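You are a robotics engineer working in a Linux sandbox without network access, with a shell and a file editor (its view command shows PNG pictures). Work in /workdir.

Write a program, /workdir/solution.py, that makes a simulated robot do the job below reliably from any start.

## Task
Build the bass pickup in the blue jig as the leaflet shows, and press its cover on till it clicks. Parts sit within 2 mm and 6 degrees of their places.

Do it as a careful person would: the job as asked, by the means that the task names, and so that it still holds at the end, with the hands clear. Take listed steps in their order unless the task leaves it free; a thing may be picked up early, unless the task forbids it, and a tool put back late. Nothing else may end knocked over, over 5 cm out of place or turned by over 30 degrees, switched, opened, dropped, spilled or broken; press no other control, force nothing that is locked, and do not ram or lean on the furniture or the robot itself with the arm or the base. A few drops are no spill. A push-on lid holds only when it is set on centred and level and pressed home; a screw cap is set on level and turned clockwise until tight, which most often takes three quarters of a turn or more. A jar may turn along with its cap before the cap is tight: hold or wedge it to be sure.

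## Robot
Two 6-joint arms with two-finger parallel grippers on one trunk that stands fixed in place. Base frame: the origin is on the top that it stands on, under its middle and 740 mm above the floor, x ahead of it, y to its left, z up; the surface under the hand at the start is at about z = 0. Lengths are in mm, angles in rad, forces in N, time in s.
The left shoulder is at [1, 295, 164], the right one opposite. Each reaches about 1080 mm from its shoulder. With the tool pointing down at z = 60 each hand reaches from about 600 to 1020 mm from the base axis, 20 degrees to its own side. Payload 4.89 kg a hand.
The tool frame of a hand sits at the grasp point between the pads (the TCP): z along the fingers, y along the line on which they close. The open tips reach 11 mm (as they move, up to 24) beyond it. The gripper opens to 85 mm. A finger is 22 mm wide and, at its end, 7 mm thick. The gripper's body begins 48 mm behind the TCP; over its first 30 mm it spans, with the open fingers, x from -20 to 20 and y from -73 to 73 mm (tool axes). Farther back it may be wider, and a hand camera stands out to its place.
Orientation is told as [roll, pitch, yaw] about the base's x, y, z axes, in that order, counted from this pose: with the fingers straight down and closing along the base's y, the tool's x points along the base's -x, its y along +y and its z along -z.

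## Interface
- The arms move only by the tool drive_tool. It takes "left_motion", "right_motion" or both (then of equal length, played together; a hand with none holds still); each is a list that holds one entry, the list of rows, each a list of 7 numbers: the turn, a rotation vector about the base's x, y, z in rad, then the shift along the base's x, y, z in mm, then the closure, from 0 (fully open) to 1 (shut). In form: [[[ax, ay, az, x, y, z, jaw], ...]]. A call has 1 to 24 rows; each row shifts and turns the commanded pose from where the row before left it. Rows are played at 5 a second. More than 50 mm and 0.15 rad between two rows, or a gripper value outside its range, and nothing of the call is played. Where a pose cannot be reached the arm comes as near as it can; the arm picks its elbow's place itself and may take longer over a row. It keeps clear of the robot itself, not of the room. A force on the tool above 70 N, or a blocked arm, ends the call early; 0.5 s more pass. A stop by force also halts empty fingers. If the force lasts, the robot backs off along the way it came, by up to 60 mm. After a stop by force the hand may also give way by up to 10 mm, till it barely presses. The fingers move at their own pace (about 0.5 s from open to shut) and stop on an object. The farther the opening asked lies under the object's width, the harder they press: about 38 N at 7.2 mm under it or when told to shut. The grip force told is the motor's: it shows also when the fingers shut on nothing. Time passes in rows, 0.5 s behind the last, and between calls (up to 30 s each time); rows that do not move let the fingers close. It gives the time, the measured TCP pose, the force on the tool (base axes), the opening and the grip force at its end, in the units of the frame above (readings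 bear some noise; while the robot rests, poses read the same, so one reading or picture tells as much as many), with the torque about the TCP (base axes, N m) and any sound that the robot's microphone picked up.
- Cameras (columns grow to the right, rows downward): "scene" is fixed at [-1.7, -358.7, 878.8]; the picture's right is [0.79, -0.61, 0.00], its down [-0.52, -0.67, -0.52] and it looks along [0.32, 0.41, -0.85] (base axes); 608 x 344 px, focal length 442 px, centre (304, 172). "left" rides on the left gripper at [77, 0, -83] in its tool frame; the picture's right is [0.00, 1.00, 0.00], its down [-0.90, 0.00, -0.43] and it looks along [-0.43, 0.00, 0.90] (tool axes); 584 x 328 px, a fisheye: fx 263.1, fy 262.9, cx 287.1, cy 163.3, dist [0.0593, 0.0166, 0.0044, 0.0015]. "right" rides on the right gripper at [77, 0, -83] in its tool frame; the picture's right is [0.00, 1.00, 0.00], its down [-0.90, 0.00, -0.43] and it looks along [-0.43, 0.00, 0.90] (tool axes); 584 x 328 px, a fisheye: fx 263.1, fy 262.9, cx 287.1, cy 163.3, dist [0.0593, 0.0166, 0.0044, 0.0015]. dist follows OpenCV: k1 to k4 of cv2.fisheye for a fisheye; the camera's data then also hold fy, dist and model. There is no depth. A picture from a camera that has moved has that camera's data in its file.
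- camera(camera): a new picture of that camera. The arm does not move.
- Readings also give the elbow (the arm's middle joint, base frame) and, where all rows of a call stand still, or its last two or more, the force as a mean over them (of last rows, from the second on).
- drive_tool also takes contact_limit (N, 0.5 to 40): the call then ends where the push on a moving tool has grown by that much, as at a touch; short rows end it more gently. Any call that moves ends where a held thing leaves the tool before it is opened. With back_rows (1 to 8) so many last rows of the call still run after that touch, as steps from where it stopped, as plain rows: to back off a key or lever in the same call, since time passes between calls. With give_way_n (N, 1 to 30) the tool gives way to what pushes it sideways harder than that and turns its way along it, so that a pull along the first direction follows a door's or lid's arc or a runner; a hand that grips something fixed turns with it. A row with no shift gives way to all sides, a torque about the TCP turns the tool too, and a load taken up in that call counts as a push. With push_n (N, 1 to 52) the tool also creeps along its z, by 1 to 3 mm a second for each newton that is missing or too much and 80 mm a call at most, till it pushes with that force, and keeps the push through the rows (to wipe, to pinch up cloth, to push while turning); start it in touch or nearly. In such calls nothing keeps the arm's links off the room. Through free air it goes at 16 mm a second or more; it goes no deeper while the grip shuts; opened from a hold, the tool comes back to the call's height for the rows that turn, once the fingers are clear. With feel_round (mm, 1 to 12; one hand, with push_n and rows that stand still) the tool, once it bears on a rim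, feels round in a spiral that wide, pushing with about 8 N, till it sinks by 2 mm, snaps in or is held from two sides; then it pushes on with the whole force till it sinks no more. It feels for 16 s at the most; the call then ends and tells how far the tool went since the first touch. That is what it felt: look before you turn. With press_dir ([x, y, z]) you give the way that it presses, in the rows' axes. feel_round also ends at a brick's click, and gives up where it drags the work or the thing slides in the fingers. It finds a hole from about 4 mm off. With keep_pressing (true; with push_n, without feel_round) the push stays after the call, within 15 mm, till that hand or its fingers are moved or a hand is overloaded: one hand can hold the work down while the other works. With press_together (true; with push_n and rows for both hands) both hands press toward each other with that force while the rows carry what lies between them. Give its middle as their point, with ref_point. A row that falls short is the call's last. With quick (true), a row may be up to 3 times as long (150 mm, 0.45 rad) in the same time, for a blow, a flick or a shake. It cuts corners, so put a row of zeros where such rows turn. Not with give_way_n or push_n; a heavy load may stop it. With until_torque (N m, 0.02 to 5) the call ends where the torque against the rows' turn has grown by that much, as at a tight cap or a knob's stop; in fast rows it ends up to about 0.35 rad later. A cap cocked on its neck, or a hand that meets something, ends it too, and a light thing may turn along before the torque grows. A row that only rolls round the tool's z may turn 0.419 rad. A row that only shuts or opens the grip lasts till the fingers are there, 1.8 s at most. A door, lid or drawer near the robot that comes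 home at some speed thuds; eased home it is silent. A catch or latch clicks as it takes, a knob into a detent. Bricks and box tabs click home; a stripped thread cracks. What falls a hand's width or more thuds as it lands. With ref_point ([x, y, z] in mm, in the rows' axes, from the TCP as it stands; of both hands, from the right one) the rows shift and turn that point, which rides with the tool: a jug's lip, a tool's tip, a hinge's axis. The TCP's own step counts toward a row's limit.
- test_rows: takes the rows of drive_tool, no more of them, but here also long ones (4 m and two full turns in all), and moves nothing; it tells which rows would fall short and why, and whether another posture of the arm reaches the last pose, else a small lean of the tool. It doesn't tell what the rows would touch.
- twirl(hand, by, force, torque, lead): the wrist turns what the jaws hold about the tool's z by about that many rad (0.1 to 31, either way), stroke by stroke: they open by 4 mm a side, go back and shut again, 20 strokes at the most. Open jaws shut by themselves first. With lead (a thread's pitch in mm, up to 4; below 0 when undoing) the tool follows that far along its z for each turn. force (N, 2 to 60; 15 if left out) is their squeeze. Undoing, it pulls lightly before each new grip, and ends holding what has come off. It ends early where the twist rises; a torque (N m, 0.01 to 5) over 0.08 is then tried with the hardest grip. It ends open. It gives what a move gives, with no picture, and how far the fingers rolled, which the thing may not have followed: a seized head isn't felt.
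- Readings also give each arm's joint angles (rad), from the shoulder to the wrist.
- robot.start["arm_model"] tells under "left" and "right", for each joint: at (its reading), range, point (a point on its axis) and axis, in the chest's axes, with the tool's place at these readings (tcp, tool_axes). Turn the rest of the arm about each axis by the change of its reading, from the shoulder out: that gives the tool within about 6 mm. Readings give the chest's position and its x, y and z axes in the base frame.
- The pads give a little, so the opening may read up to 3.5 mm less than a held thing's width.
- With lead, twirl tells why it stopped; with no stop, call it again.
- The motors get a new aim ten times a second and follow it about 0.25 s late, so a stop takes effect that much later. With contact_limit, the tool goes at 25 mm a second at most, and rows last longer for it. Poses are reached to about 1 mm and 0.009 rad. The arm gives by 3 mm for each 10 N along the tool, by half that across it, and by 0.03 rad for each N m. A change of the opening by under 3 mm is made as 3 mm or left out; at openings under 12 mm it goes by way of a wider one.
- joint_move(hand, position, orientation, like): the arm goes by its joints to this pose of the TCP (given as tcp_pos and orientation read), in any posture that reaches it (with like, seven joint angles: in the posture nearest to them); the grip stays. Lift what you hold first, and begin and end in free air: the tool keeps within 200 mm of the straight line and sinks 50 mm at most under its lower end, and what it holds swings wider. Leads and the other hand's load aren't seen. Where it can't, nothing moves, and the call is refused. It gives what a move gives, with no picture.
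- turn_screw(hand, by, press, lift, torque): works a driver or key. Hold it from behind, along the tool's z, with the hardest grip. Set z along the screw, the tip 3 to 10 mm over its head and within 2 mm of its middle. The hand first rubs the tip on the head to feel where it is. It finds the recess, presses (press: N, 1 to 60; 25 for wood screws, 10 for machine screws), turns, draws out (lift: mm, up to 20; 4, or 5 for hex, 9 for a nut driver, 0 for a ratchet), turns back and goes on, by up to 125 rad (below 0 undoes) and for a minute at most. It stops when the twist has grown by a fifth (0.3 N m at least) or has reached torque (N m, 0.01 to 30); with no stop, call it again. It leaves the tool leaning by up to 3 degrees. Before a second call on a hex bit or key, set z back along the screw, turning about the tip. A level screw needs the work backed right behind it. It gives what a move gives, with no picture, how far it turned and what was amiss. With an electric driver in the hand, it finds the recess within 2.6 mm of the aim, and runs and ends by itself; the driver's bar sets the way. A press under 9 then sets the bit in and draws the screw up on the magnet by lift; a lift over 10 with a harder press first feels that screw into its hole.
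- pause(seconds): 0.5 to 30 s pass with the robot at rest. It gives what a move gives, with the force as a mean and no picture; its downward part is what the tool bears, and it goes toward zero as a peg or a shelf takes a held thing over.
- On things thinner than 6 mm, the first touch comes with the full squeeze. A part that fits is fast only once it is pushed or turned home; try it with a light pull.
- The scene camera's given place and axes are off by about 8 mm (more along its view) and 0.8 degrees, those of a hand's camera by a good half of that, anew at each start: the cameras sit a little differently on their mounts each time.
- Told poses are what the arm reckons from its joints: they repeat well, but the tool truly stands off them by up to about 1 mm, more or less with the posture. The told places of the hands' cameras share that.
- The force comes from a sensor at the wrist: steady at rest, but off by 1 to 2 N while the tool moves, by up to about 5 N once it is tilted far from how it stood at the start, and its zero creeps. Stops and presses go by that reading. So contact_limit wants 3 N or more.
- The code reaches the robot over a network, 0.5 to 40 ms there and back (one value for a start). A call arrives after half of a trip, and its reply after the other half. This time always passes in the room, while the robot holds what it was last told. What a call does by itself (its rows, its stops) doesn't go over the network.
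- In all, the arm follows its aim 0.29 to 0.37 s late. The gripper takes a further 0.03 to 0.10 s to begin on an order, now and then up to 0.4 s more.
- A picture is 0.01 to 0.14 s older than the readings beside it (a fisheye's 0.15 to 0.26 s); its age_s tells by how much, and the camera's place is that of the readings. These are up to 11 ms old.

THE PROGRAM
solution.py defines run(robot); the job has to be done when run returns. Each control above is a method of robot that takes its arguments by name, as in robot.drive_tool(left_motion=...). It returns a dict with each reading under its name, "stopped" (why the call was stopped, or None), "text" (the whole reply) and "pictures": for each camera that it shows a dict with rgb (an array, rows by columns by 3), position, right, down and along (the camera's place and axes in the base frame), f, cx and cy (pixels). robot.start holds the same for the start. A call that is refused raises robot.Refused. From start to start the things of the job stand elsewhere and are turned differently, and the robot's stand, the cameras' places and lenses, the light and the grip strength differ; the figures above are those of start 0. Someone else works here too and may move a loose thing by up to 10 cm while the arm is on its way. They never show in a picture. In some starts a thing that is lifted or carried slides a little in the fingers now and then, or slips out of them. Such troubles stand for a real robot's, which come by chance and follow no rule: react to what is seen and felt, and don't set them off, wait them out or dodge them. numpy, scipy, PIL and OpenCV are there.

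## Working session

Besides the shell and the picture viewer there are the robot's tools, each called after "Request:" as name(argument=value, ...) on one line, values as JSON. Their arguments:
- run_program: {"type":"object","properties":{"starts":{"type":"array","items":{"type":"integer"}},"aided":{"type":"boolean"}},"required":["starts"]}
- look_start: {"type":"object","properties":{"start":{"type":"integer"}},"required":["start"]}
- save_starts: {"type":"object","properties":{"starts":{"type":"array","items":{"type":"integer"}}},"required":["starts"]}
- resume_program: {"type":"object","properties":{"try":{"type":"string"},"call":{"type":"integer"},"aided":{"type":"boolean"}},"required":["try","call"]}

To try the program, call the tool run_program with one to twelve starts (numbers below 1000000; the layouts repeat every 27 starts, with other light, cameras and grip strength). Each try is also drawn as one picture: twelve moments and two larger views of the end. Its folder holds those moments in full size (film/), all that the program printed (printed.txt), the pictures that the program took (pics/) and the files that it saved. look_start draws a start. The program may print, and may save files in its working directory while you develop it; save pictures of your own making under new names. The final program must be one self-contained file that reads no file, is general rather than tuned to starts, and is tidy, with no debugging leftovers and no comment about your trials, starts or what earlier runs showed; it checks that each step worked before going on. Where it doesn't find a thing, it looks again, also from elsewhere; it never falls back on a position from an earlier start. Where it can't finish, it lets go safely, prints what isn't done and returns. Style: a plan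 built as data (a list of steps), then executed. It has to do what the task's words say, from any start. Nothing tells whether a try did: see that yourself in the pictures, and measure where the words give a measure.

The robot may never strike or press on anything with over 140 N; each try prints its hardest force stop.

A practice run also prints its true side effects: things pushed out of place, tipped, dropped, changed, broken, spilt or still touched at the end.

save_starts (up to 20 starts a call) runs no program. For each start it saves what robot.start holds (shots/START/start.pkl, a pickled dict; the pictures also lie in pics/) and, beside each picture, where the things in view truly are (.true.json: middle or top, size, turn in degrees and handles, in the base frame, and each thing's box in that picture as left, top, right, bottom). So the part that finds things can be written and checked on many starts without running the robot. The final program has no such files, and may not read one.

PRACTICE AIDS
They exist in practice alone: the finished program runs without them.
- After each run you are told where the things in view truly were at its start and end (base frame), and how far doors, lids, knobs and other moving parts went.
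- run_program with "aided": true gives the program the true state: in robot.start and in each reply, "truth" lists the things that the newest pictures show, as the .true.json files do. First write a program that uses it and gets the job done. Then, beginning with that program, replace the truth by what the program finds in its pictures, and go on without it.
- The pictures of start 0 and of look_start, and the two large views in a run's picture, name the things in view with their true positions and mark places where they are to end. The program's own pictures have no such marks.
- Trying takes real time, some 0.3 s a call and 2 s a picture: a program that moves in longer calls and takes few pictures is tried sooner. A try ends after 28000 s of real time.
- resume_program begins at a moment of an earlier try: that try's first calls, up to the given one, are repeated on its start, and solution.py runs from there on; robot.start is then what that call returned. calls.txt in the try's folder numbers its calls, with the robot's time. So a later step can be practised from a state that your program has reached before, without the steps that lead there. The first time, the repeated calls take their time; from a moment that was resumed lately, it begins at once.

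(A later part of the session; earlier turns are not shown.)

```bash
cd /workdir && cat src/3_motion.py && cat src/5_grips.py
```

```text
# ---------------------------------------------------------------- moving the arms

JAW_SPAN = 85.0
ELBOW_MOST = 2.70       # folded farther, an arm meets its own shoulder
WRIST_HIGH = 260.0      # from the TCP to the middle of the wrist
WORK_HIGH = 215.0       # up to this height of the TCP, a wrist passes under the shelf
UNSEEN_TOP = 42.0       # loose parts that were not noticed stay below this


class Arm:
    """One arm: its joints, its camera, where it was last told to be and what it holds."""

    def __init__(self, name, start):
        self.name = name
        model = start["arm_model"][name]
        chest = frame(*start["chest position"])
        chest[:3, :3] = np.array(start["chest axes"]).T
        joints = [k for k, axis in enumerate(model["axis"]) if any(axis)]
        self.rest, self.range = np.array(model["at"])[joints], np.array(model["range"])[joints]
        self.range[2, 1] = min(self.range[2, 1], ELBOW_MOST + 0.05)
        self.points = apply(chest, np.array(model["point"])[joints])
        self.axes = unit(np.array(model["axis"])[joints]) @ chest[:3, :3].T
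        self.rest_hand = frame(*model["tcp"])
        self.rest_hand[:3, :3] = Rotation.from_matrix(np.array(model["tool_axes"]).T * [-1, 1, -1]).as_matrix()
        self.rest_hand = chest @ self.rest_hand
        self.aim = np.r_[start[name + "_tcp_pos"], start[name + "_orientation"]]
        self.opening = JAW_SPAN
        self.camera = inv(frame(*self.aim)) @ camera_frame(start["pictures"][name])
        self.tint, self.pictures = tint_of(start["pictures"][name]), 1
        self.mount, self.calibrated, self.parked = np.eye(4), False, False
        self.held, self.span = None, 0.0        # what it holds, and how wide that is
        self.grip = self.taken = np.eye(4)      # the held thing in the hand's frame: now and as taken
        self.middle = 0.0       # where along the hand's y its camera sees the pads meet

    def forward(self, angles):
        """The joints' points and axes, and the hand's frame."""
        turns = Rotation.from_rotvec(self.axes * (angles - self.rest)[:, None]).as_matrix()
        turn, offset, points, axes = np.eye(3), np.zeros(3), [], []
        for point, axis, own in zip(self.points, self.axes, turns):
            points.append(turn @ point + offset)
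            axes.append(turn @ axis)
            turn = turn @ own
            offset = points[-1] - turn @ point
        hand = np.eye(4)
        hand[:3, :3], hand[:3, 3] = turn, offset
        return np.array(points), np.array(axes), hand @ self.rest_hand

    def solve(self, pose):
        """The joint angles for a pose, with its yaw taken as it is wound; None if out of range."""
        goal, angles = frame(*pose), self.rest.copy()
        wrist, rest_wrist = (spot(hand, (0, 0, WRIST_HIGH)) - self.points[0] for hand in (goal, self.rest_hand))
        swing = wrap(np.arctan2(wrist[1], wrist[0]) - np.arctan2(rest_wrist[1], rest_wrist[0]))
        angles[0] += swing * self.axes[0, 2]
        angles[-1] += (pose[5] - yaw_of(self.rest_hand) - swing) * self.axes[-1, 2]
        for _ in range(25):
            points, axes, hand = self.forward(angles)
            turn = Rotation.from_matrix(goal[:3, :3] @ hand[:3, :3].T).as_rotvec()
            error = np.r_[goal[:3, 3] - hand[:3, 3], 200 * turn]
            if norm(error) < 1:
                return angles if self.leeway(angles) > 0.05 else None
            rows = np.hstack([np.cross(axes, hand[:3, 3] - points), 200 * axes]).T
            change = np.linalg.solve(rows.T @ rows + 100 * np.eye(6), rows.T @ error)
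            angles = angles + change / max(1, abs(change).max() / 0.4)
        return None

    def leeway(self, angles):
        """How far the joints are from their ends, and the elbow and wrist from lying straight."""
        return min((angles - self.range[:, 0]).min(), (self.range[:, 1] - angles).min(),
                   angles[2] - 0.3, abs(np.sin(angles[4])) - 0.25)

    def links(self, angles):
        """Points along the forearm and the wrist, which are some 60 mm thick round them."""
        points, axes, hand = self.forward(angles)
        elbow, first, second, third = points[2:]
        chain = [elbow, first, second, second + axes[4] * ((third - second) @ axes[4]), spot(hand, (0, 0, 190))]
        return np.vstack([np.linspace(a, b, 6) for a, b in zip(chain, chain[1:])])

    def skin(self, opening):
        """Points on the hand and on what it holds, in the hand's frame."""
        held = [apply(self.grip, skin(self.held.shape.boxes, 8))] if self.held else []
        return np.vstack([hand_skin(opening)] + held)


def between(first, second, step, turn):
    """Poses from the first (left out) to the second, no farther apart than a step and a turn."""
    change = second - first
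    count = max(1, int(np.ceil(max(norm(change[:3]) / step, abs(change[3:]).sum() / turn))))
    return [first + change * k / count for k in range(1, count + 1)]


def rows_through(poses, opening):
    rows = []
    for first, second in zip(poses, poses[1:]):
        turn = Rotation.from_euler("xyz", second[3:]) * Rotation.from_euler("xyz", first[3:]).inv()
        turn = turn.as_rotvec() * (abs(second[3:] - first[3:]).max() > 1e-9)
        rows.append([*map(float, turn), *map(float, second[:3] - first[:3]), 1 - float(opening) / JAW_SPAN])
    return rows


class Rig:
    """The robot, and the room as far as it is known: plans ways through it and drives them."""

    def __init__(self, robot):
        self.robot, self.reading = robot, robot.start
        self.arms = {name: Arm(name, robot.start) for name in ("right", "left")}
        self.bench = self.leaflet = None
        self.body = [Thing(TRUNK, np.eye(4))] + [Thing(ARM_FOOT, frame(*arm.points[0, :2])) for arm in self.arms.values()]
        self.room, self.cloth, self.loose = [], [], []
        self.clicked = False

    def set_bench(self, place):
        self.bench, self.leaflet = Thing(TRAYS, place), Thing(LEAFLET, place @ LEAFLET_FRAME)
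        self.room = [self.bench, self.leaflet, Thing(FURNITURE, place), Thing(BENCH_TOP, place)]

    def obstacles(self, *but):
        held = [arm.held for arm in self.arms.values()]
        things = self.room + self.body + self.cloth + self.loose
        return [thing for thing in things if thing not in but and thing not in held]

    def pose(self, arm, near=None):
        """The pose that an arm last told, its yaw wound like that of its aim or of another pose near by."""
        told = frame(*self.reading[arm.name + "_tcp_pos"], *self.reading[arm.name + "_orientation"])
        return pose_of(told, (arm.aim if near is None else near)[5])

    def force(self, arm):
        return np.array(self.reading[arm.name + "_contact_force"])

    def width(self, arm):
        return self.reading[arm.name + "_width"]

    def drive(self, arm, *goals, step=45.0, turn=0.14, opening=None, settle=0, **options):
        """Go straight from goal to goal. Tells whether the way was gone to its end."""
        arm.opening = arm.opening if opening is None else float(np.clip(opening, 0, JAW_SPAN))
        arm.parked = False
        poses = [arm.aim]
        for goal in goals:
            poses += between(poses[-1], np.array(goal, float), step, turn)
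        poses += [poses[-1]] * settle
        while len(poses) > 1:
            part, poses = poses[:25], poses[24:]
            self.reading = self.robot.drive_tool(**{arm.name + "_motion": [rows_through(part, arm.opening)]},
                                                 **options)
            self.clicked |= bool(re.search("heard:.*(snap|click)", self.reading["text"]))
            reached, stopped = self.pose(arm, part[len(part) // 2]), self.reading["stopped"] or ""
            if arm.held:
                arm.held.frame = frame(*reached) @ arm.grip
                if "left the tool" in stopped or self.width(arm) < arm.span - 4.5:
                    arm.aim, name, arm.held = reached, arm.held.shape.name, None
                    raise Trouble(f"the {name} slipped out of the fingers")
            if "row's line" in stopped:
                dense = np.vstack([np.linspace(a, b, 200) for a, b in zip(part, part[1:])])
                arm.aim = dense[norm((dense - reached) * [1, 1, 1, 50, 50, 50], axis=1).argmin()]
                return False
            if stopped or "out of reach" in self.reading["text"] or "push_n" in options:
                arm.aim = reached
                return False
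            arm.aim = part[-1].copy()
            if norm(self.force(arm)) < 2:
                arm.aim += 0.3 * (reached - part[-1])
        return True

    def creep(self, arm, *goals, force=4.0, step=1.5, settle=1):
        """Go slowly from goal to goal. Tells whether the hand met no such force."""
        return self.drive(arm, *goals, step=step, contact_limit=force, settle=settle)

    def set_opening(self, arm, opening):
        self.drive(arm, arm.aim, opening=opening)

    def look(self, arm):
        """Take a picture. Where the camera is told to ride on the hand is averaged over all of them."""
        picture = self.robot.camera(camera=arm.name)["pictures"][arm.name]
        arm.pictures += 1
        change = step_between(frame(*self.pose(arm)) @ arm.camera, camera_frame(picture))
        arm.camera = arm.camera @ nudge(change / arm.pictures)
        return View(picture, arm, self.width(arm))

    def clearance(self, points, poses, things):
        return gaps(np.vstack([apply(frame(*pose), points) for pose in poses]), things).min()

    def reaches(self, arm, pose):
        """Whether the joints allow a pose with the forearm and wrist clear of the room."""
        angles = arm.solve(pose)
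        return angles is not None and gaps(arm.links(angles), self.room, 80.0).min() > 68

    def short_rows(self, arm, poses):
        """The rows of a way that the robot itself finds out of reach, counted back from the last."""
        rows = rows_through([arm.aim] + list(poses), arm.opening)
        try:
            text = self.robot.test_rows(**{arm.name + "_motion": [rows]})["text"]
        except self.robot.Refused:
            return [len(rows)]
        listed = re.search(r"short: row ([\d, ]+)", text)
        return [len(rows) - int(row) for row in re.findall(r"\d+", listed[1])] if listed else [len(rows)] * ("short" in text)

    def route(self, arm, goal, opening, then=()):
        """A free way to a goal: up, across (if need be by the middle of the bench) and down."""
        points, things = arm.skin(max(opening, self.width(arm))), self.obstacles()
        if not all(self.reaches(arm, pose) for pose in (goal, *then)):
            return None
        middle = (arm.aim + goal) / 2
        hub = np.r_[self.bench.position[0] + 10, middle[1], 0, 0, 0, middle[5]]
        for height, vias in itertools.product((0, 95, 130, 170, WORK_HIGH), ([], [hub])):
            ends = [np.r_[pose[:2], max(pose[2], height), pose[3:]] for pose in (arm.aim, goal)]
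            level = ends[:1] + [raised(via, (ends[0][2] + ends[1][2]) / 2) for via in vias] + ends[1:]
            across = [pose for a, b in zip(level, level[1:]) for pose in between(a, b, 25, 0.2)]
            lowest = min(apply(frame(*pose), points)[:, 2].min() for pose in ends + across)
            if lowest < UNSEEN_TOP or self.clearance(points, across, things) < 10:
                continue
            if self.clearance(arm.skin(opening), between(ends[1], goal, 15, 1), things) < 1:
                return None
            if not all(self.reaches(arm, pose) for pose in across[::2]):
                continue
            way = [pose for pose, before in zip(level + [goal], [arm.aim] + level) if norm(pose - before) > 1e-6] or [goal]
            poses = [arm.aim] + way + list(then)
            short = self.short_rows(arm, [pose for a, b in zip(poses, poses[1:]) for pose in between(a, b, 200, 0.7)])
            if not short:
                return way
            if min(short) <= len(then):
                return None
        return None

    def travel(self, arm, goal, opening=None, then=()):
        """Go to a goal by a free way, if there is one that also allows the poses after it."""
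        opening = arm.opening if opening is None else opening
        self.park(next(other for other in self.arms.values() if other is not arm))
        if arm.aim[2] > WORK_HIGH + 80:
            self.drive(arm, np.r_[arm.aim[:2], WORK_HIGH, arm.aim[3:]])
        way = self.route(arm, goal, self.width(arm) if arm.held else opening, then)
        if way is None:
            return False
        if not self.drive(arm, *way, opening=opening, step=35 if arm.held else 48, settle=2):
            raise Trouble(f"the {arm.name} arm was stopped on its way")
        return True

    def come_forward(self, arm, bench):
        """Take a hand out from under the shelf. The wrist leads at the height that it has, so that the
        fingers rise over the leaflet if they are behind it."""
        x, y, z, *_, yaw = arm.aim
        middle = 300 if bench is None else bench[0, 3]
        swing = [(x, y, max(z, 260) + WRIST_HIGH * (1 - np.cos(lean)), 0, -lean, yaw) for lean in (0.2, 0.45, 0.7)]
        if x > middle + 170 and not self.drive(arm, *swing, (middle + 60, y, 250, 0, 0, yaw), step=35, turn=0.1):
            raise Trouble(f"the {arm.name} arm could not come out from under the shelf")

    def park(self, arm):
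        """Lift an arm high up before its own shoulder, where the other one can pass under it."""
        if arm.parked:
            return
        base = arm.points[0]
        goal = np.array([base[0] + 255, base[1] - 135 * np.sign(base[1]), 500, 0, 0, 0])
        near = np.r_[goal[:2], max(arm.aim[2], WORK_HIGH), goal[3:]]
        way = self.route(arm, near, self.width(arm)) if self.room and arm.aim[2] < WORK_HIGH else None
        if not self.drive(arm, *(way or [np.r_[arm.aim[:2], near[2], arm.aim[3:]], near]), goal):
            raise Trouble(f"the {arm.name} arm could not be parked")
        arm.parked = True

    def windings(self, arm, place):
        """The poses of a hand's frame, one for each way to wind the wrist to it."""
        pose = pose_of(place)
        return [pose + [0, 0, 0, 0, 0, turns * 2 * np.pi] for turns in (-1, 0, 1)
                if abs(pose[5] + turns * 2 * np.pi) < 4.7]

    def face(self, arm, point, distance, yaw, pitch):
        """Bring a point into the free part of the camera's picture, as nearly in the way asked as
        the room allows. Tells whether it allows any way."""
        choices = sorted(itertools.product(np.arange(-4, 5) * np.pi / 4, (0, -0.25, 0.3, -0.55, 0.6), (1, 1.25, 1.6)),
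                         key=lambda c: 0.5 * abs(c[0]) + 2 * abs(c[1]) + 2.5 * (c[2] - 1))
        opening = arm.opening if arm.held else JAW_SPAN
        points = arm.skin(opening)
        for turn, lean, farther in choices:
            place = frame(*point, pitch=pitch + lean, yaw=yaw + turn)
            place = place @ frame(*(-arm.camera[:3, 3] - distance * farther * np.array([0.247, 0, -0.969])))
            for pose in sorted(self.windings(arm, place), key=lambda p: abs(p[5] - arm.aim[5])):
                if self.clearance(points, [pose], self.obstacles()) > 12 and self.travel(arm, pose, opening):
                    return True
        return False
# ---------------------------------------------------------------- choosing grips

# `direct` tells whether a part so held may go straight to its seat.
Grasp = namedtuple("Grasp", "cost hand width opening direct")
HOVER = 45.0            # how far short of a thing the hand stops to look at it
GRIP_DEPTHS = {PLATE: (5.0, 4.0, 3.3), SPACER: (4.5, 3.0), MAGNET: (4.0, 2.8), COIL: (5.0,), COVER: (11.0, 7.0)}
HALF_TURNS = (np.eye(4), frame(yaw=np.pi))
POLE_REACH = tip_reach(2 * POLE_RADIUS)
STEEPEST = 1.1          # how far the hand leans to take a lying pole piece by its end


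def flat_grasps(thing):
    """Sets of ways to take a flat part across its width. It is held near its top, so that the
    fingers leave room for its neighbours in the jig. Where they cannot get under the baseplate's
    thin edge, they take it by the two pins at one of its ends. A part that stands on its side is
    taken across its thickness, and one that leans may be taken from straight above."""
    kind, roll = thing.shape.kind, np.arctan2(thing.frame[2, 1], thing.frame[2, 2])
    top, wide, holds = kind.face[0, 2], width_of(kind), []
    asides = {end * aside for aside in (0, 6, 12, 20, 30, 40, 50) for end in SIDES if aside < kind.high[0]}
    if abs(roll) < 0.95:
        holds += [(2 * rank + abs(aside) / 5, frame(x=aside, z=top - depth), wide, abs(aside) <= 20)
                  for rank, depth in enumerate(GRIP_DEPTHS[kind]) for aside in asides]
    if kind is PLATE:
        holds += [(6, frame(x=(PIN_X - inward) * end, z=top + 4), 2 * (ROW_Y + PIN_RADIUS), True)
                  for end in SIDES for inward in (2, -3)]
    elif abs(roll) > 0.6:
        flank = frame(z=top / 2, roll=-np.sign(roll) * np.pi / 2)
        holds += [(14 - depth + abs(aside) / 5, flank @ frame(x=aside, z=wide / 2 - depth), top, False)
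                  for depth in (6, 3.5) for aside in asides]
    if kind is not PLATE and 0.15 < abs(roll) < 0.95:
        sine, cosine = abs(np.sin(roll)), np.cos(roll)
        plumb = frame(z=top / 2, roll=-roll)
        holds += [(18 - depth + abs(aside) / 5, plumb @ frame(x=aside, z=cosine * (top / 2 - depth) - sine * wide / 2),
                   wide * cosine + top * sine, False) for depth in (4, 2) for aside in asides]
    for (cost, tips, width, direct), turn in itertools.product(holds, HALF_TURNS):
        hand = thing.frame @ tips @ frame(z=tip_reach(width)) @ turn
        yield [Grasp(cost + (play < 8), hand, width, width + play, direct and thing.shape is kind) for play in (12, 6.5)]


def foot_room(x, z, slant):
    """How high the finger tips would stay over the bench if they stood a pole piece on it, whose
    middle lies at x and z from theirs. Nil at a slant at which the rest of the hand would not."""
    return (POLE_LONG / 2 - 11 * abs(np.sin(slant)) - x * np.sin(slant) - z * np.cos(slant)) * (-1.1 < slant < 0.62)


def pole_grasps(pole):
    """Sets of ways to take a pole piece, one for each attitude of the hand. Best is a grip from above
    on an upright one; next, one by which it can be stood up; last, one by which to lay it elsewhere:
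    across it or by both its ends."""
    tilt, bearing = attitude_of(pole.frame)
    upright = tilt < 0.05
    x, z = (ticks.ravel() for ticks in np.meshgrid(np.arange(-16, 16.1), np.arange(-8, 4, 0.5)))
    along = np.linspace(-POLE_LONG / 2, POLE_LONG / 2, 77)
    if upright:
        attitudes = itertools.product(np.arange(16) * np.pi / 8, (0, -0.2, 0.2, -0.42, 0.45, 0.7))
    else:
        attitudes = itertools.product((bearing, bearing + np.pi), np.arange(-0.6, STEEPEST + 0.05, 0.1))
    for yaw, pitch in attitudes:
        slant = wrap(tilt * np.cos(yaw - bearing) - pitch, np.pi)
        on_pad = (abs(x[:, None] + along * np.sin(slant)) < 10) & (z[:, None] + along * np.cos(slant) > 1)
        contact, foot = POLE_LONG * on_pad.mean(1), foot_room(x, z, slant)
        direct = upright & (abs(slant) < 0.25) & (foot > 10.5)
        costs = np.select([contact < 3, direct, foot > 2, contact > 6],
                          [np.inf, 6 * abs(slant) + abs(contact - 4.2) + 0.2 * abs(x) + 0.3 * (14 - foot).clip(0),
                           10 + 3 * abs(slant) + (6 - contact).clip(0) + (5 - foot).clip(0) + 0.1 * abs(x),
                           26 + 4 * abs(pitch) + 0.3 * (14 - contact).clip(0) + 0.1 * abs(x)], np.inf)
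        attitude = frame(*pole.position, pitch=pitch, yaw=yaw)
        yield [Grasp(costs[k] + (play < 8), attitude @ nudge([-x[k], 0, POLE_REACH - z[k], 0, 0, 0]),
                     2 * POLE_RADIUS, 2 * POLE_RADIUS + play, direct[k])
               for k in np.argsort(costs)[:30 if upright else 250] if costs[k] < np.inf for play in (11, 6.5)]
    for side, pitch in itertools.product(SIDES if tilt > 1.5 else (), (0, -0.25, 0.25, 0.5, 0.75)):
        attitude = frame(*pole.position, pitch=pitch, yaw=bearing + side * np.pi / 2)
        yield [Grasp(34 + 4 * abs(pitch) + 0.3 * abs(aside) + high + (play < 8),
                     attitude @ frame(x=aside, z=POLE_REACH + high - 3), POLE_LONG, POLE_LONG + play, False)
               for aside in (0, -4, 4, -8, 8) for high in (0, 1, 2) for play in (11, 6.5)]


def backed(pose, by):
    """A hand's pose drawn back along its fingers."""
    return np.r_[spot(frame(*pose), (0, 0, by)), pose[3:]]


def roomy_grasps(thing, others):
    """Of each set of ways to take a thing, the best for which the hand has room."""
    found = []
    near, close = ([other for other in others if gaps(thing.position[None], [other], far)[0] < far] for far in (330, 90))
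    for grasps in filter(None, pole_grasps(thing) if thing.shape is POLE else flat_grasps(thing)):
        tips = [apply(grasp.hand, swept_tips(grasp.width, grasp.opening)) for grasp in grasps]
        rooms = np.minimum.reduceat(gaps(np.vstack(tips), close, 8.0), np.cumsum([0, *map(len, tips[:-1])]))
        roomy = [grasp._replace(cost=grasp.cost + 6 / (1 + max(room, 0)))
                 for grasp, room in zip(grasps, rooms) if room > 0.4]
        for grasp in sorted(roomy, key=lambda grasp: grasp.cost)[:4]:
            points = hand_skin(grasp.opening)
            points = points[points[:, 2] > 9 - POLE_REACH]
            if gaps(apply(grasp.hand, np.vstack([points, points + [0, 0, HOVER / 2]])), near, 8.0).min() > 1:
                found.append(grasp)
                break
    return found


def ways_out(thing, others, bearings):
    """Level shifts, the shortest first, by which a thing would slide to where a hand has room for it."""
    outline = apply(thing.frame, skin(thing.shape.boxes, 6))
    allowed = np.minimum(gaps(outline, others), 0) - 1.2
    ways = [np.array([np.cos(bearing), np.sin(bearing), 0]) for bearing in bearings]
    for length in range(10, 121, 10):
        ways = [way for way in ways if all((gaps(outline + (length + more) * way, others) > allowed).all() for more in (-5, 0, 5))]
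        for way in ways:
            if roomy_grasps(Thing(thing.shape, frame(*(length - 5) * way) @ thing.frame), others):
                yield (length + 5) * way


def touches(thing):
    """The frames of an upright hand whose shut finger tips would bear on a thing's top."""
    outline = apply(thing.frame, skin(thing.shape.boxes[:1] if thing.shape.kind is PLATE else thing.shape.boxes, 3))
    middle = (outline.min(0) + outline.max(0)) / 2
    for aside, turn in itertools.product((0, -4, 4, -7, 7), range(4)):
        hand = frame(*middle[:2], yaw=yaw_of(thing.frame)) @ frame(y=aside, yaw=(turn + 1) * np.pi / 2)
        under = (abs(apply(inv(hand), outline)[:, :2]) < (10, 6)).all(1)
        if under.any():
            yield hand @ frame(z=outline[under, 2].max() + tip_reach(0))
```

```bash
cd /workdir && cat src/6_scout.py && cat src/8_plan.py
```

```text
# ---------------------------------------------------------------- looking round

# Where to look, in the bench's frame: x, y, the camera's distance, the hand's yaw and pitch.
TOUR = [(-70, 205, 200, 0, 0.25), (60, 215, 230, 0, 0), (40, 220, 230, -1.57, 0.1),
        (40, -120, 210, -1.57, 0.25), (-110, -130, 200, -1.57, 0.25), (-150, -190, 200, 0, 0.25),
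        (-210, -320, 220, 0, 0.5), (-130, -310, 200, 0, 0.25), (-120, -270, 210, 1.57, 0.25),
        (40, -250, 230, 1.57, 0.25), (125, -275, 220, 1.57, 0.25), (10, -280, 230, 0, 0.1), (70, -190, 220, 0, 0)]
SWEEP = [(-190, 40, 0), (-80, 60, 1.57), (50, 60, 0), (50, 180, 1.57), (-70, 190, 0), (-190, 170, 1.57),
         (-190, 310, 0), (-70, 310, 1.57), (60, 310, 0), (160, 280, -1.57), (60, 430, 1.57), (-70, 430, 0), (-190, 430, 1.57)]
ROUND_THE_JIG = [(190, 0, 0), (190, -0.9, 0.5), (170, -1.9, 0.1), (190, -2.6, 0.4), (190, 0.9, 0.5), (170, 1.9, 0.1)]
CLOSE_LOOKS = [(0, -0.1), (1.57, -0.1), (0.8, 0.3), (-1.57, -0.1), (3.14, -0.1), (-0.8, 0.3), (2.4, 0.3)]
STOCK = {COVER: 1, PLATE: 1, SPACER: 2, COIL: 2, MAGNET: 2, POLE: 10}
LEFT_TRAY = (PLATE, SPACER, MAGNET)
FAINT_POLE, CLEAR_POLE = 0.17, 0.27     # merits from which on a sighting may be a pole piece, and is one

# How far a thing may be from where it was, along and about its own axes.
ON_THE_BENCH = (2.0, 2.0, 0.5, 0.002, 0.002, 0.02)
IN_ITS_PLAY = np.array([0.6, 0.6, 1e-4, 1e-6, 1e-6, 0.007])


class Scout:
    """Takes the pictures and keeps track of where the jig and the parts are."""

    def __init__(self, robot):
        self.rig = Rig(robot)
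        self.arm = self.rig.arms["right"]
        self.built = {}
        self.mishaps = []       # places at which a part could not be taken
        self.faint = []         # what may be pole pieces, with their merits

    def look(self):
        return self.rig.look(self.arm)

    def look_at(self, point, distance, yaw=None, pitch=0.25):
        """A list of one picture of a point, or of none if the hand cannot get there."""
        yaw = self.arm.aim[5] if yaw is None else yaw
        return [self.look()] if self.rig.face(self.arm, point, distance, yaw, pitch) else []

    def screens(self, *but):
        """What may hide something from a camera."""
        return [thing for thing in (*self.rig.loose, *self.rig.body, self.rig.leaflet) if thing not in but]

    def stock(self, shape):
        """The things of a shape that are known to lie about."""
        return [thing for thing in self.rig.loose if thing.shape.kind is shape and thing not in self.built.values()]

    def missing(self, shape):
        return STOCK[shape] - sum(thing.shape.kind is shape for thing in self.rig.loose)

    def add(self, thing):
        lift_to_ground(thing, self.rig.bench)
        self.rig.loose.append(thing)

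    def find_bench(self):
        rig, pictures = self.rig, self.rig.robot.start["pictures"]
        views = [View(pictures["scene"])] + [View(pictures[name], arm) for name, arm in rig.arms.items()]
        place = find_trays(views)
        for name in ("left", "right"):
            rig.come_forward(rig.arms[name], place)
            rig.park(rig.arms[name])
        if place is None:
            views = [View(rig.robot.camera(camera="scene")["pictures"]["scene"])]
            place = find_trays(views + [rig.look(arm) for arm in rig.arms.values()])
        if place is None:
            raise Trouble("the trays are nowhere to be seen")
        rig.set_bench(place)

    def find_jig(self):
        """The jig's frame, give or take half a turn, and the pictures in which it was found."""
        bench, views = self.rig.bench.frame, []
        chart = Chart(spot(bench, (-60, 0, 0))[:2], (260, 300), 3)
        screens = [self.rig.leaflet, *self.rig.body]
        for x, y in ((-20, 0), (-70, 120), (-70, -120), (-150, 0), (40, 120), (40, -120)):
            for view in self.look_at(spot(bench, (x, y, 0)), 300, 0.0):
                view.fingers += [copy.copy(self.arm.held)] if self.arm.held else []
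                views.append(view)
                place = find_blue_jig(views, chart, screens)
                if place is not None:
                    return place, views
        raise Trouble("the jig is nowhere to be seen")

    def calibrate_camera(self):
        """Calibrate the camera of the arm in use on the jig. Tells the pictures taken for that."""
        arm, jig = self.arm, self.built["jig"]
        views = [view for distance, yaw, pitch in ROUND_THE_JIG
                 for view in self.look_at(spot(jig.frame, (0, 0, 25)), distance, yaw, pitch)]
        target, others = Thing(JIG, levelled(jig.frame)), self.screens(jig)
        calibrate(arm, [view.blueness() for view in views], [target], others, (24, 20, 16, 12, 8, 6, 5, 5))
        calibrate(arm, views, [target], others, (4, 3, 2.5, 2, 1.5, 1.25))
        if agreement([target], views, others) < 0.7:
            raise Trouble(f"the {arm.name} camera could not be calibrated")
        shift(list(self.built.values()), target.frame)
        arm.calibrated = True
        return views

    def use(self, arm):
        self.arm = arm
        if not arm.calibrated:
            self.calibrate_camera()

    def tour(self):
        return [view for x, y, distance, yaw, pitch in TOUR
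                for view in self.look_at(spot(self.rig.bench.frame, (x, y, TRAY_TOP)), distance, yaw, pitch)]

    def grounds(self, point):
        """What a pole piece at a point may lie on."""
        on_jig = gaps(np.array([point]), [self.built["jig"]], 60.0)[0] < 35
        return [self.rig.bench] + [thing for thing in self.built.values() if on_jig and thing.shape is not POLE]

    def close_looks(self, pole):
        """Close pictures that show the place of a pole piece, each from another side."""
        eyes = []
        for yaw, pitch in CLOSE_LOOKS:
            for view in self.look_at(pole.position, 150, yaw_of(self.rig.bench.frame) + yaw, pitch):
                if view.sees(pole.position[None], self.screens(pole))[0] and all(norm(view.eye - eye) > 25 for eye in eyes):
                    eyes.append(view.eye)
                    yield view

    def inspect(self, pole, views=()):
        """Take two close looks at a pole piece, and two more if they leave a doubt. Tells its merit."""
        others, looks = self.screens(pole), self.close_looks(pole)
        pole.views = views_of(pole, [view for view in views if view.sees(pole.position[None], others)[0]], others, 2)
        for _ in range(2):
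            pole.views += itertools.islice(looks, 2)
            found = find_poles(pole.views, self.grounds(pole.position), others, Chart(pole.position[:2], (12, 12), 1.5), 1)
            if not found:
                return 0.0
            merit, pole.frame = found[0][0], found[0][1].frame
            if abs(merit - (FAINT_POLE + CLEAR_POLE) / 2) > 0.09:
                break
        return merit

    def is_new(self, pole, others):
        return all(norm(pole.position - other.position) > 9 for other in others)

    def count_poles(self, views, chart, grounds):
        """Add the pole pieces that the pictures clearly show, and note those that they show faintly."""
        for merit, pole in find_poles(views, grounds, self.screens(), chart, self.missing(POLE)):
            doubts = sum(norm(pole.position - place) < 7 for place in self.mishaps)
            if not self.missing(POLE) or doubts >= 3 or not self.is_new(pole, [other for _, other in self.faint]):
                continue
            if doubts or merit < CLEAR_POLE or tilt_of(pole.frame) > 0.05 or len(views) < len(TOUR) / 2:
                merit = self.inspect(pole, views)
            if merit > CLEAR_POLE and self.is_new(pole, self.stock(POLE)):
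                self.rig.loose.append(pole)
            elif merit > FAINT_POLE:
                self.faint.append((merit - 0.03 * doubts, pole))

    def accept_faint(self):
        """Take the best of the faint sightings for those pole pieces that were seen nowhere else."""
        for _, pole in sorted(self.faint, key=lambda item: -item[0]):
            if self.missing(POLE) and self.is_new(pole, self.stock(POLE)):
                self.rig.loose.append(pole)
        self.faint = []

    def take_stock(self, shape, views, chart, on_jig=False):
        """Add the things of a shape that the pictures show and that are not known yet."""
        if shape is POLE:
            return self.count_poles(views, chart, self.grounds(self.built["jig"].position) if on_jig else [self.rig.bench])
        low = [TRAY_TOP, 0.0, BLOCK_TOP] if shape in (COIL, COVER) else [BLOCK_TOP, TRAY_TOP, 0.0]
        for feet in ([foot + np.array([0, -4, 4]) for foot in (34, 45, 23)] if on_jig else [low, [3, 0, 6, 20]]):
            if self.missing(shape):
                for thing in find_parts(shape, views, self.screens(), self.missing(shape), feet):
                    self.add(thing)

    def face_the_label(self, views):
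        """Turn the jig's frame so that its lettered side is toward -y, as in the leaflet."""
        jig = self.built["jig"]
        for side in (None, *SIDES):
            if side:
                views = views + self.look_at(spot(jig.frame, (0, 50 * side, 10)), 180,
                                             yaw_of(jig.frame) - side * np.pi / 2, -0.3)
            front, back = (lettering(jig, side, views, self.screens(jig)) for side in SIDES)
            if front is not None or back is not None:
                if (0.22 if front is None else front) < (0.22 if back is None else back):
                    jig.frame = jig.frame @ HALF_TURNS[1]
                return

    def survey(self):
        """Find the bench and the jig, calibrate the camera on them, and find the parts."""
        rig = self.rig
        self.find_bench()
        jig = self.built["jig"] = Thing(JIG, self.find_jig()[0])
        rig.loose.append(jig)
        of_jig, views = self.calibrate_camera(), self.tour()
        place = find_trays(of_jig + views)
        trays = Thing(TRAYS, rig.bench.frame if place is None else place)
        home_in(trays, views, (4, 4, 0, 0, 0, 0.015), [jig], tries=300)
        calibrate(self.arm, of_jig + views, [jig, trays], [], (3, 2.5, 2, 1.5, 1.25))
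        rig.set_bench(trays.frame)
        rig.cloth = find_cloth(views, trays)
        self.face_the_label(of_jig + views)
        for shape in STOCK:
            self.take_stock(shape, views, Chart(spot(trays.frame, (-50, -220, 0))[:2], (240, 190), 2))
        self.accept_faint()

    def seek(self, shape, views, chart, on_jig=False):
        """Take stock when a flat part may have fallen, and so may lean or stand on its side."""
        loose, count = self.rig.loose, len(self.rig.loose)
        for high in sorted({False, on_jig}):
            if self.missing(shape):
                self.take_stock(shape, views, chart, high)
        if shape is not POLE:
            doubtful = [thing for thing in loose[count:]
                        if agreement([thing], views_of(thing, views), self.screens(thing)) < 0.8][-1:]
            if doubtful or self.missing(shape):
                for thing in find_tumbled(shape, views, self.grounds(self.built["jig"].position), self.screens(*doubtful)):
                    if not doubtful or tilt_of(thing.frame) > 0.06:
                        loose[:] = [other for other in loose if other not in doubtful]
                        self.add(thing)

    def rounds(self, point, on_jig):
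        """Ever more pictures, each lot with a chart of what it covers: of a point, of the bench round
        it, and of the two halves of the bench."""
        views, (x0, y0, _), bench = [], point, self.rig.bench.frame
        for reach, stops in ((50, [(-30, 0, 0), (20, 35, 1.57), (20, -35, -1.57)]),
                             (170, [(90, 0, 0), (0, -90, -1.57), (-90, 0, 0), (0, 90, 1.57)])):
            views += [view for x, y, yaw in stops for view in self.look_at([x0 + x, y0 + y, 8 + 22 * on_jig], 190, yaw)]
            yield views, Chart((x0, y0), (reach, reach), 2), on_jig
        for side in sorted(SIDES, key=lambda side: -side * (y0 - bench[1, 3])):
            views = [view for x, y, yaw in SWEEP for view in self.look_at(spot(bench, (x, y * side, 0)), 230, yaw * side)]
            yield views, Chart(spot(bench, (-50, 240 * side, 0))[:2], (290, 300), 2), False

    def search(self, shape, point):
        """Look for the missing things of a shape, ever farther from a point."""
        for views, chart, on_jig in self.rounds(point, len(self.grounds([*point[:2], 0])) > 1):
            self.seek(shape, views, chart, on_jig)
            if not self.missing(shape):
                break
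        self.accept_faint()

    def relocate(self, thing, point):
        """Forget where a thing was, and search for it from a point."""
        self.rig.loose.remove(thing)
        self.search(thing.shape.kind, point)

    def review(self, shape):
        """When no thing of a shape can be taken: make sure of the pole pieces in the way, which may
        have been knocked elsewhere, and search for those things that are missing."""
        for pole in self.stock(POLE):
            if gaps(pole.position[None], self.stock(shape))[0] < 25 and self.inspect(pole) < FAINT_POLE:
                self.rig.loose.remove(pole)
        if self.missing(shape):
            self.search(shape, spot(self.rig.bench.frame, (0, 205 if shape in LEFT_TRAY else -205, 0)))

    def confirm(self, thing):
        """Whether a thing still lies where it did, as far as a new picture tells; its frame is fitted to that."""
        others, before, view = self.screens(thing), thing.frame, self.look()
        if thing.shape is POLE:
            grounds = self.grounds(thing.position)
            blind = [each.without(grounds, others) for each in (view, *thing.views)]
            if view.sees(thing.position[None])[0] and pin_down_pole(before, blind[:1], grounds, others)[0] < 0.12:
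                return False
            thing.frame = pin_down_pole(before, blind, grounds, others)[1]
            return True
        home_in(thing, [view], (1.2, 1.2, 0.2, 0, 0, 0.02), others, tries=200)
        fit([thing], [view], (2, 2, 0.3, 0.004, 0.004, 0.03), others, expected=before)
        return agreement([thing], [view], others) > 0.45

    def refit(self, view, play):
        """Fit the jig and what is built in it to a picture: all as one, then the parts within a
        share of their play. Tells whether the jig still stands there."""
        jig, *parts = self.built.values()
        others, before = self.screens(), jig.frame
        fit([jig, *parts], [view], ON_THE_BENCH, others, expected=levelled(before))
        if agreement([jig, *parts], [view], others) < 0.4:
            shift([jig, *parts], before)
            return False
        if parts and play:
            fit(parts, [view], play * IN_ITS_PLAY, others)
        return True

    def follow_jig(self):
        """Find the jig again after it has been moved."""
        built, (place, views) = list(self.built.values()), self.find_jig()
        shift(built, place @ HALF_TURNS[int(place[:3, 0] @ built[0].frame[:3, 0] < 0)])
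        fit(built, views, ON_THE_BENCH, self.screens(self.arm.held), (4, 3, 2, 1.5))
# ---------------------------------------------------------------- the plan

# A part's seat lies at an offset from its host; `entry` tells how far over it the two first meet.
Step = namedtuple("Step", "name shape host offset entry")
ROWS = {"far": ROW_Y, "near": -ROW_Y}
COIL_FOOT = PLATE_THICK + SPACER_THICK

PLAN = [
    Step("baseplate", PLATE, "jig", (0, 0, PLATE_SEAT), 6.0),
    *[Step(f"{row} spacer", SPACER, "baseplate", (0, y, PLATE_THICK), PIN_TOP - PLATE_THICK) for row, y in ROWS.items()],
    *[Step(f"{row} magnet", MAGNET, f"{row} spacer", (0, 0, 0), SPACER_THICK) for row in ROWS],
    *[Step(f"{row} coil", COIL, "baseplate", (0, y, COIL_FOOT), PIN_TOP - COIL_FOOT) for row, y in ROWS.items()],
    *[Step(f"{row} pole piece {k + 1}", POLE, f"{row} coil", (x, 0, POLE_LONG / 2), COIL_THICK + 1)
      for row in ROWS for k, x in enumerate(POLE_XS)],
    Step("cover", COVER, "baseplate", (0, 0, PLATE_THICK), 6.8),
]


def run(robot):
    job = Job(robot)
    try:
        job.survey()
        for step in PLAN:
            job.build(step)
    except (Trouble, Stuck, robot.Refused) as reason:
        print(f"Stopped: {reason}")
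    finally:
        undone = [step.name for step in PLAN if step.name not in job.built]
        print("Not done: " + ", ".join(undone) if undone else "The pickup is built and its cover is on.")
        job.withdraw()
```

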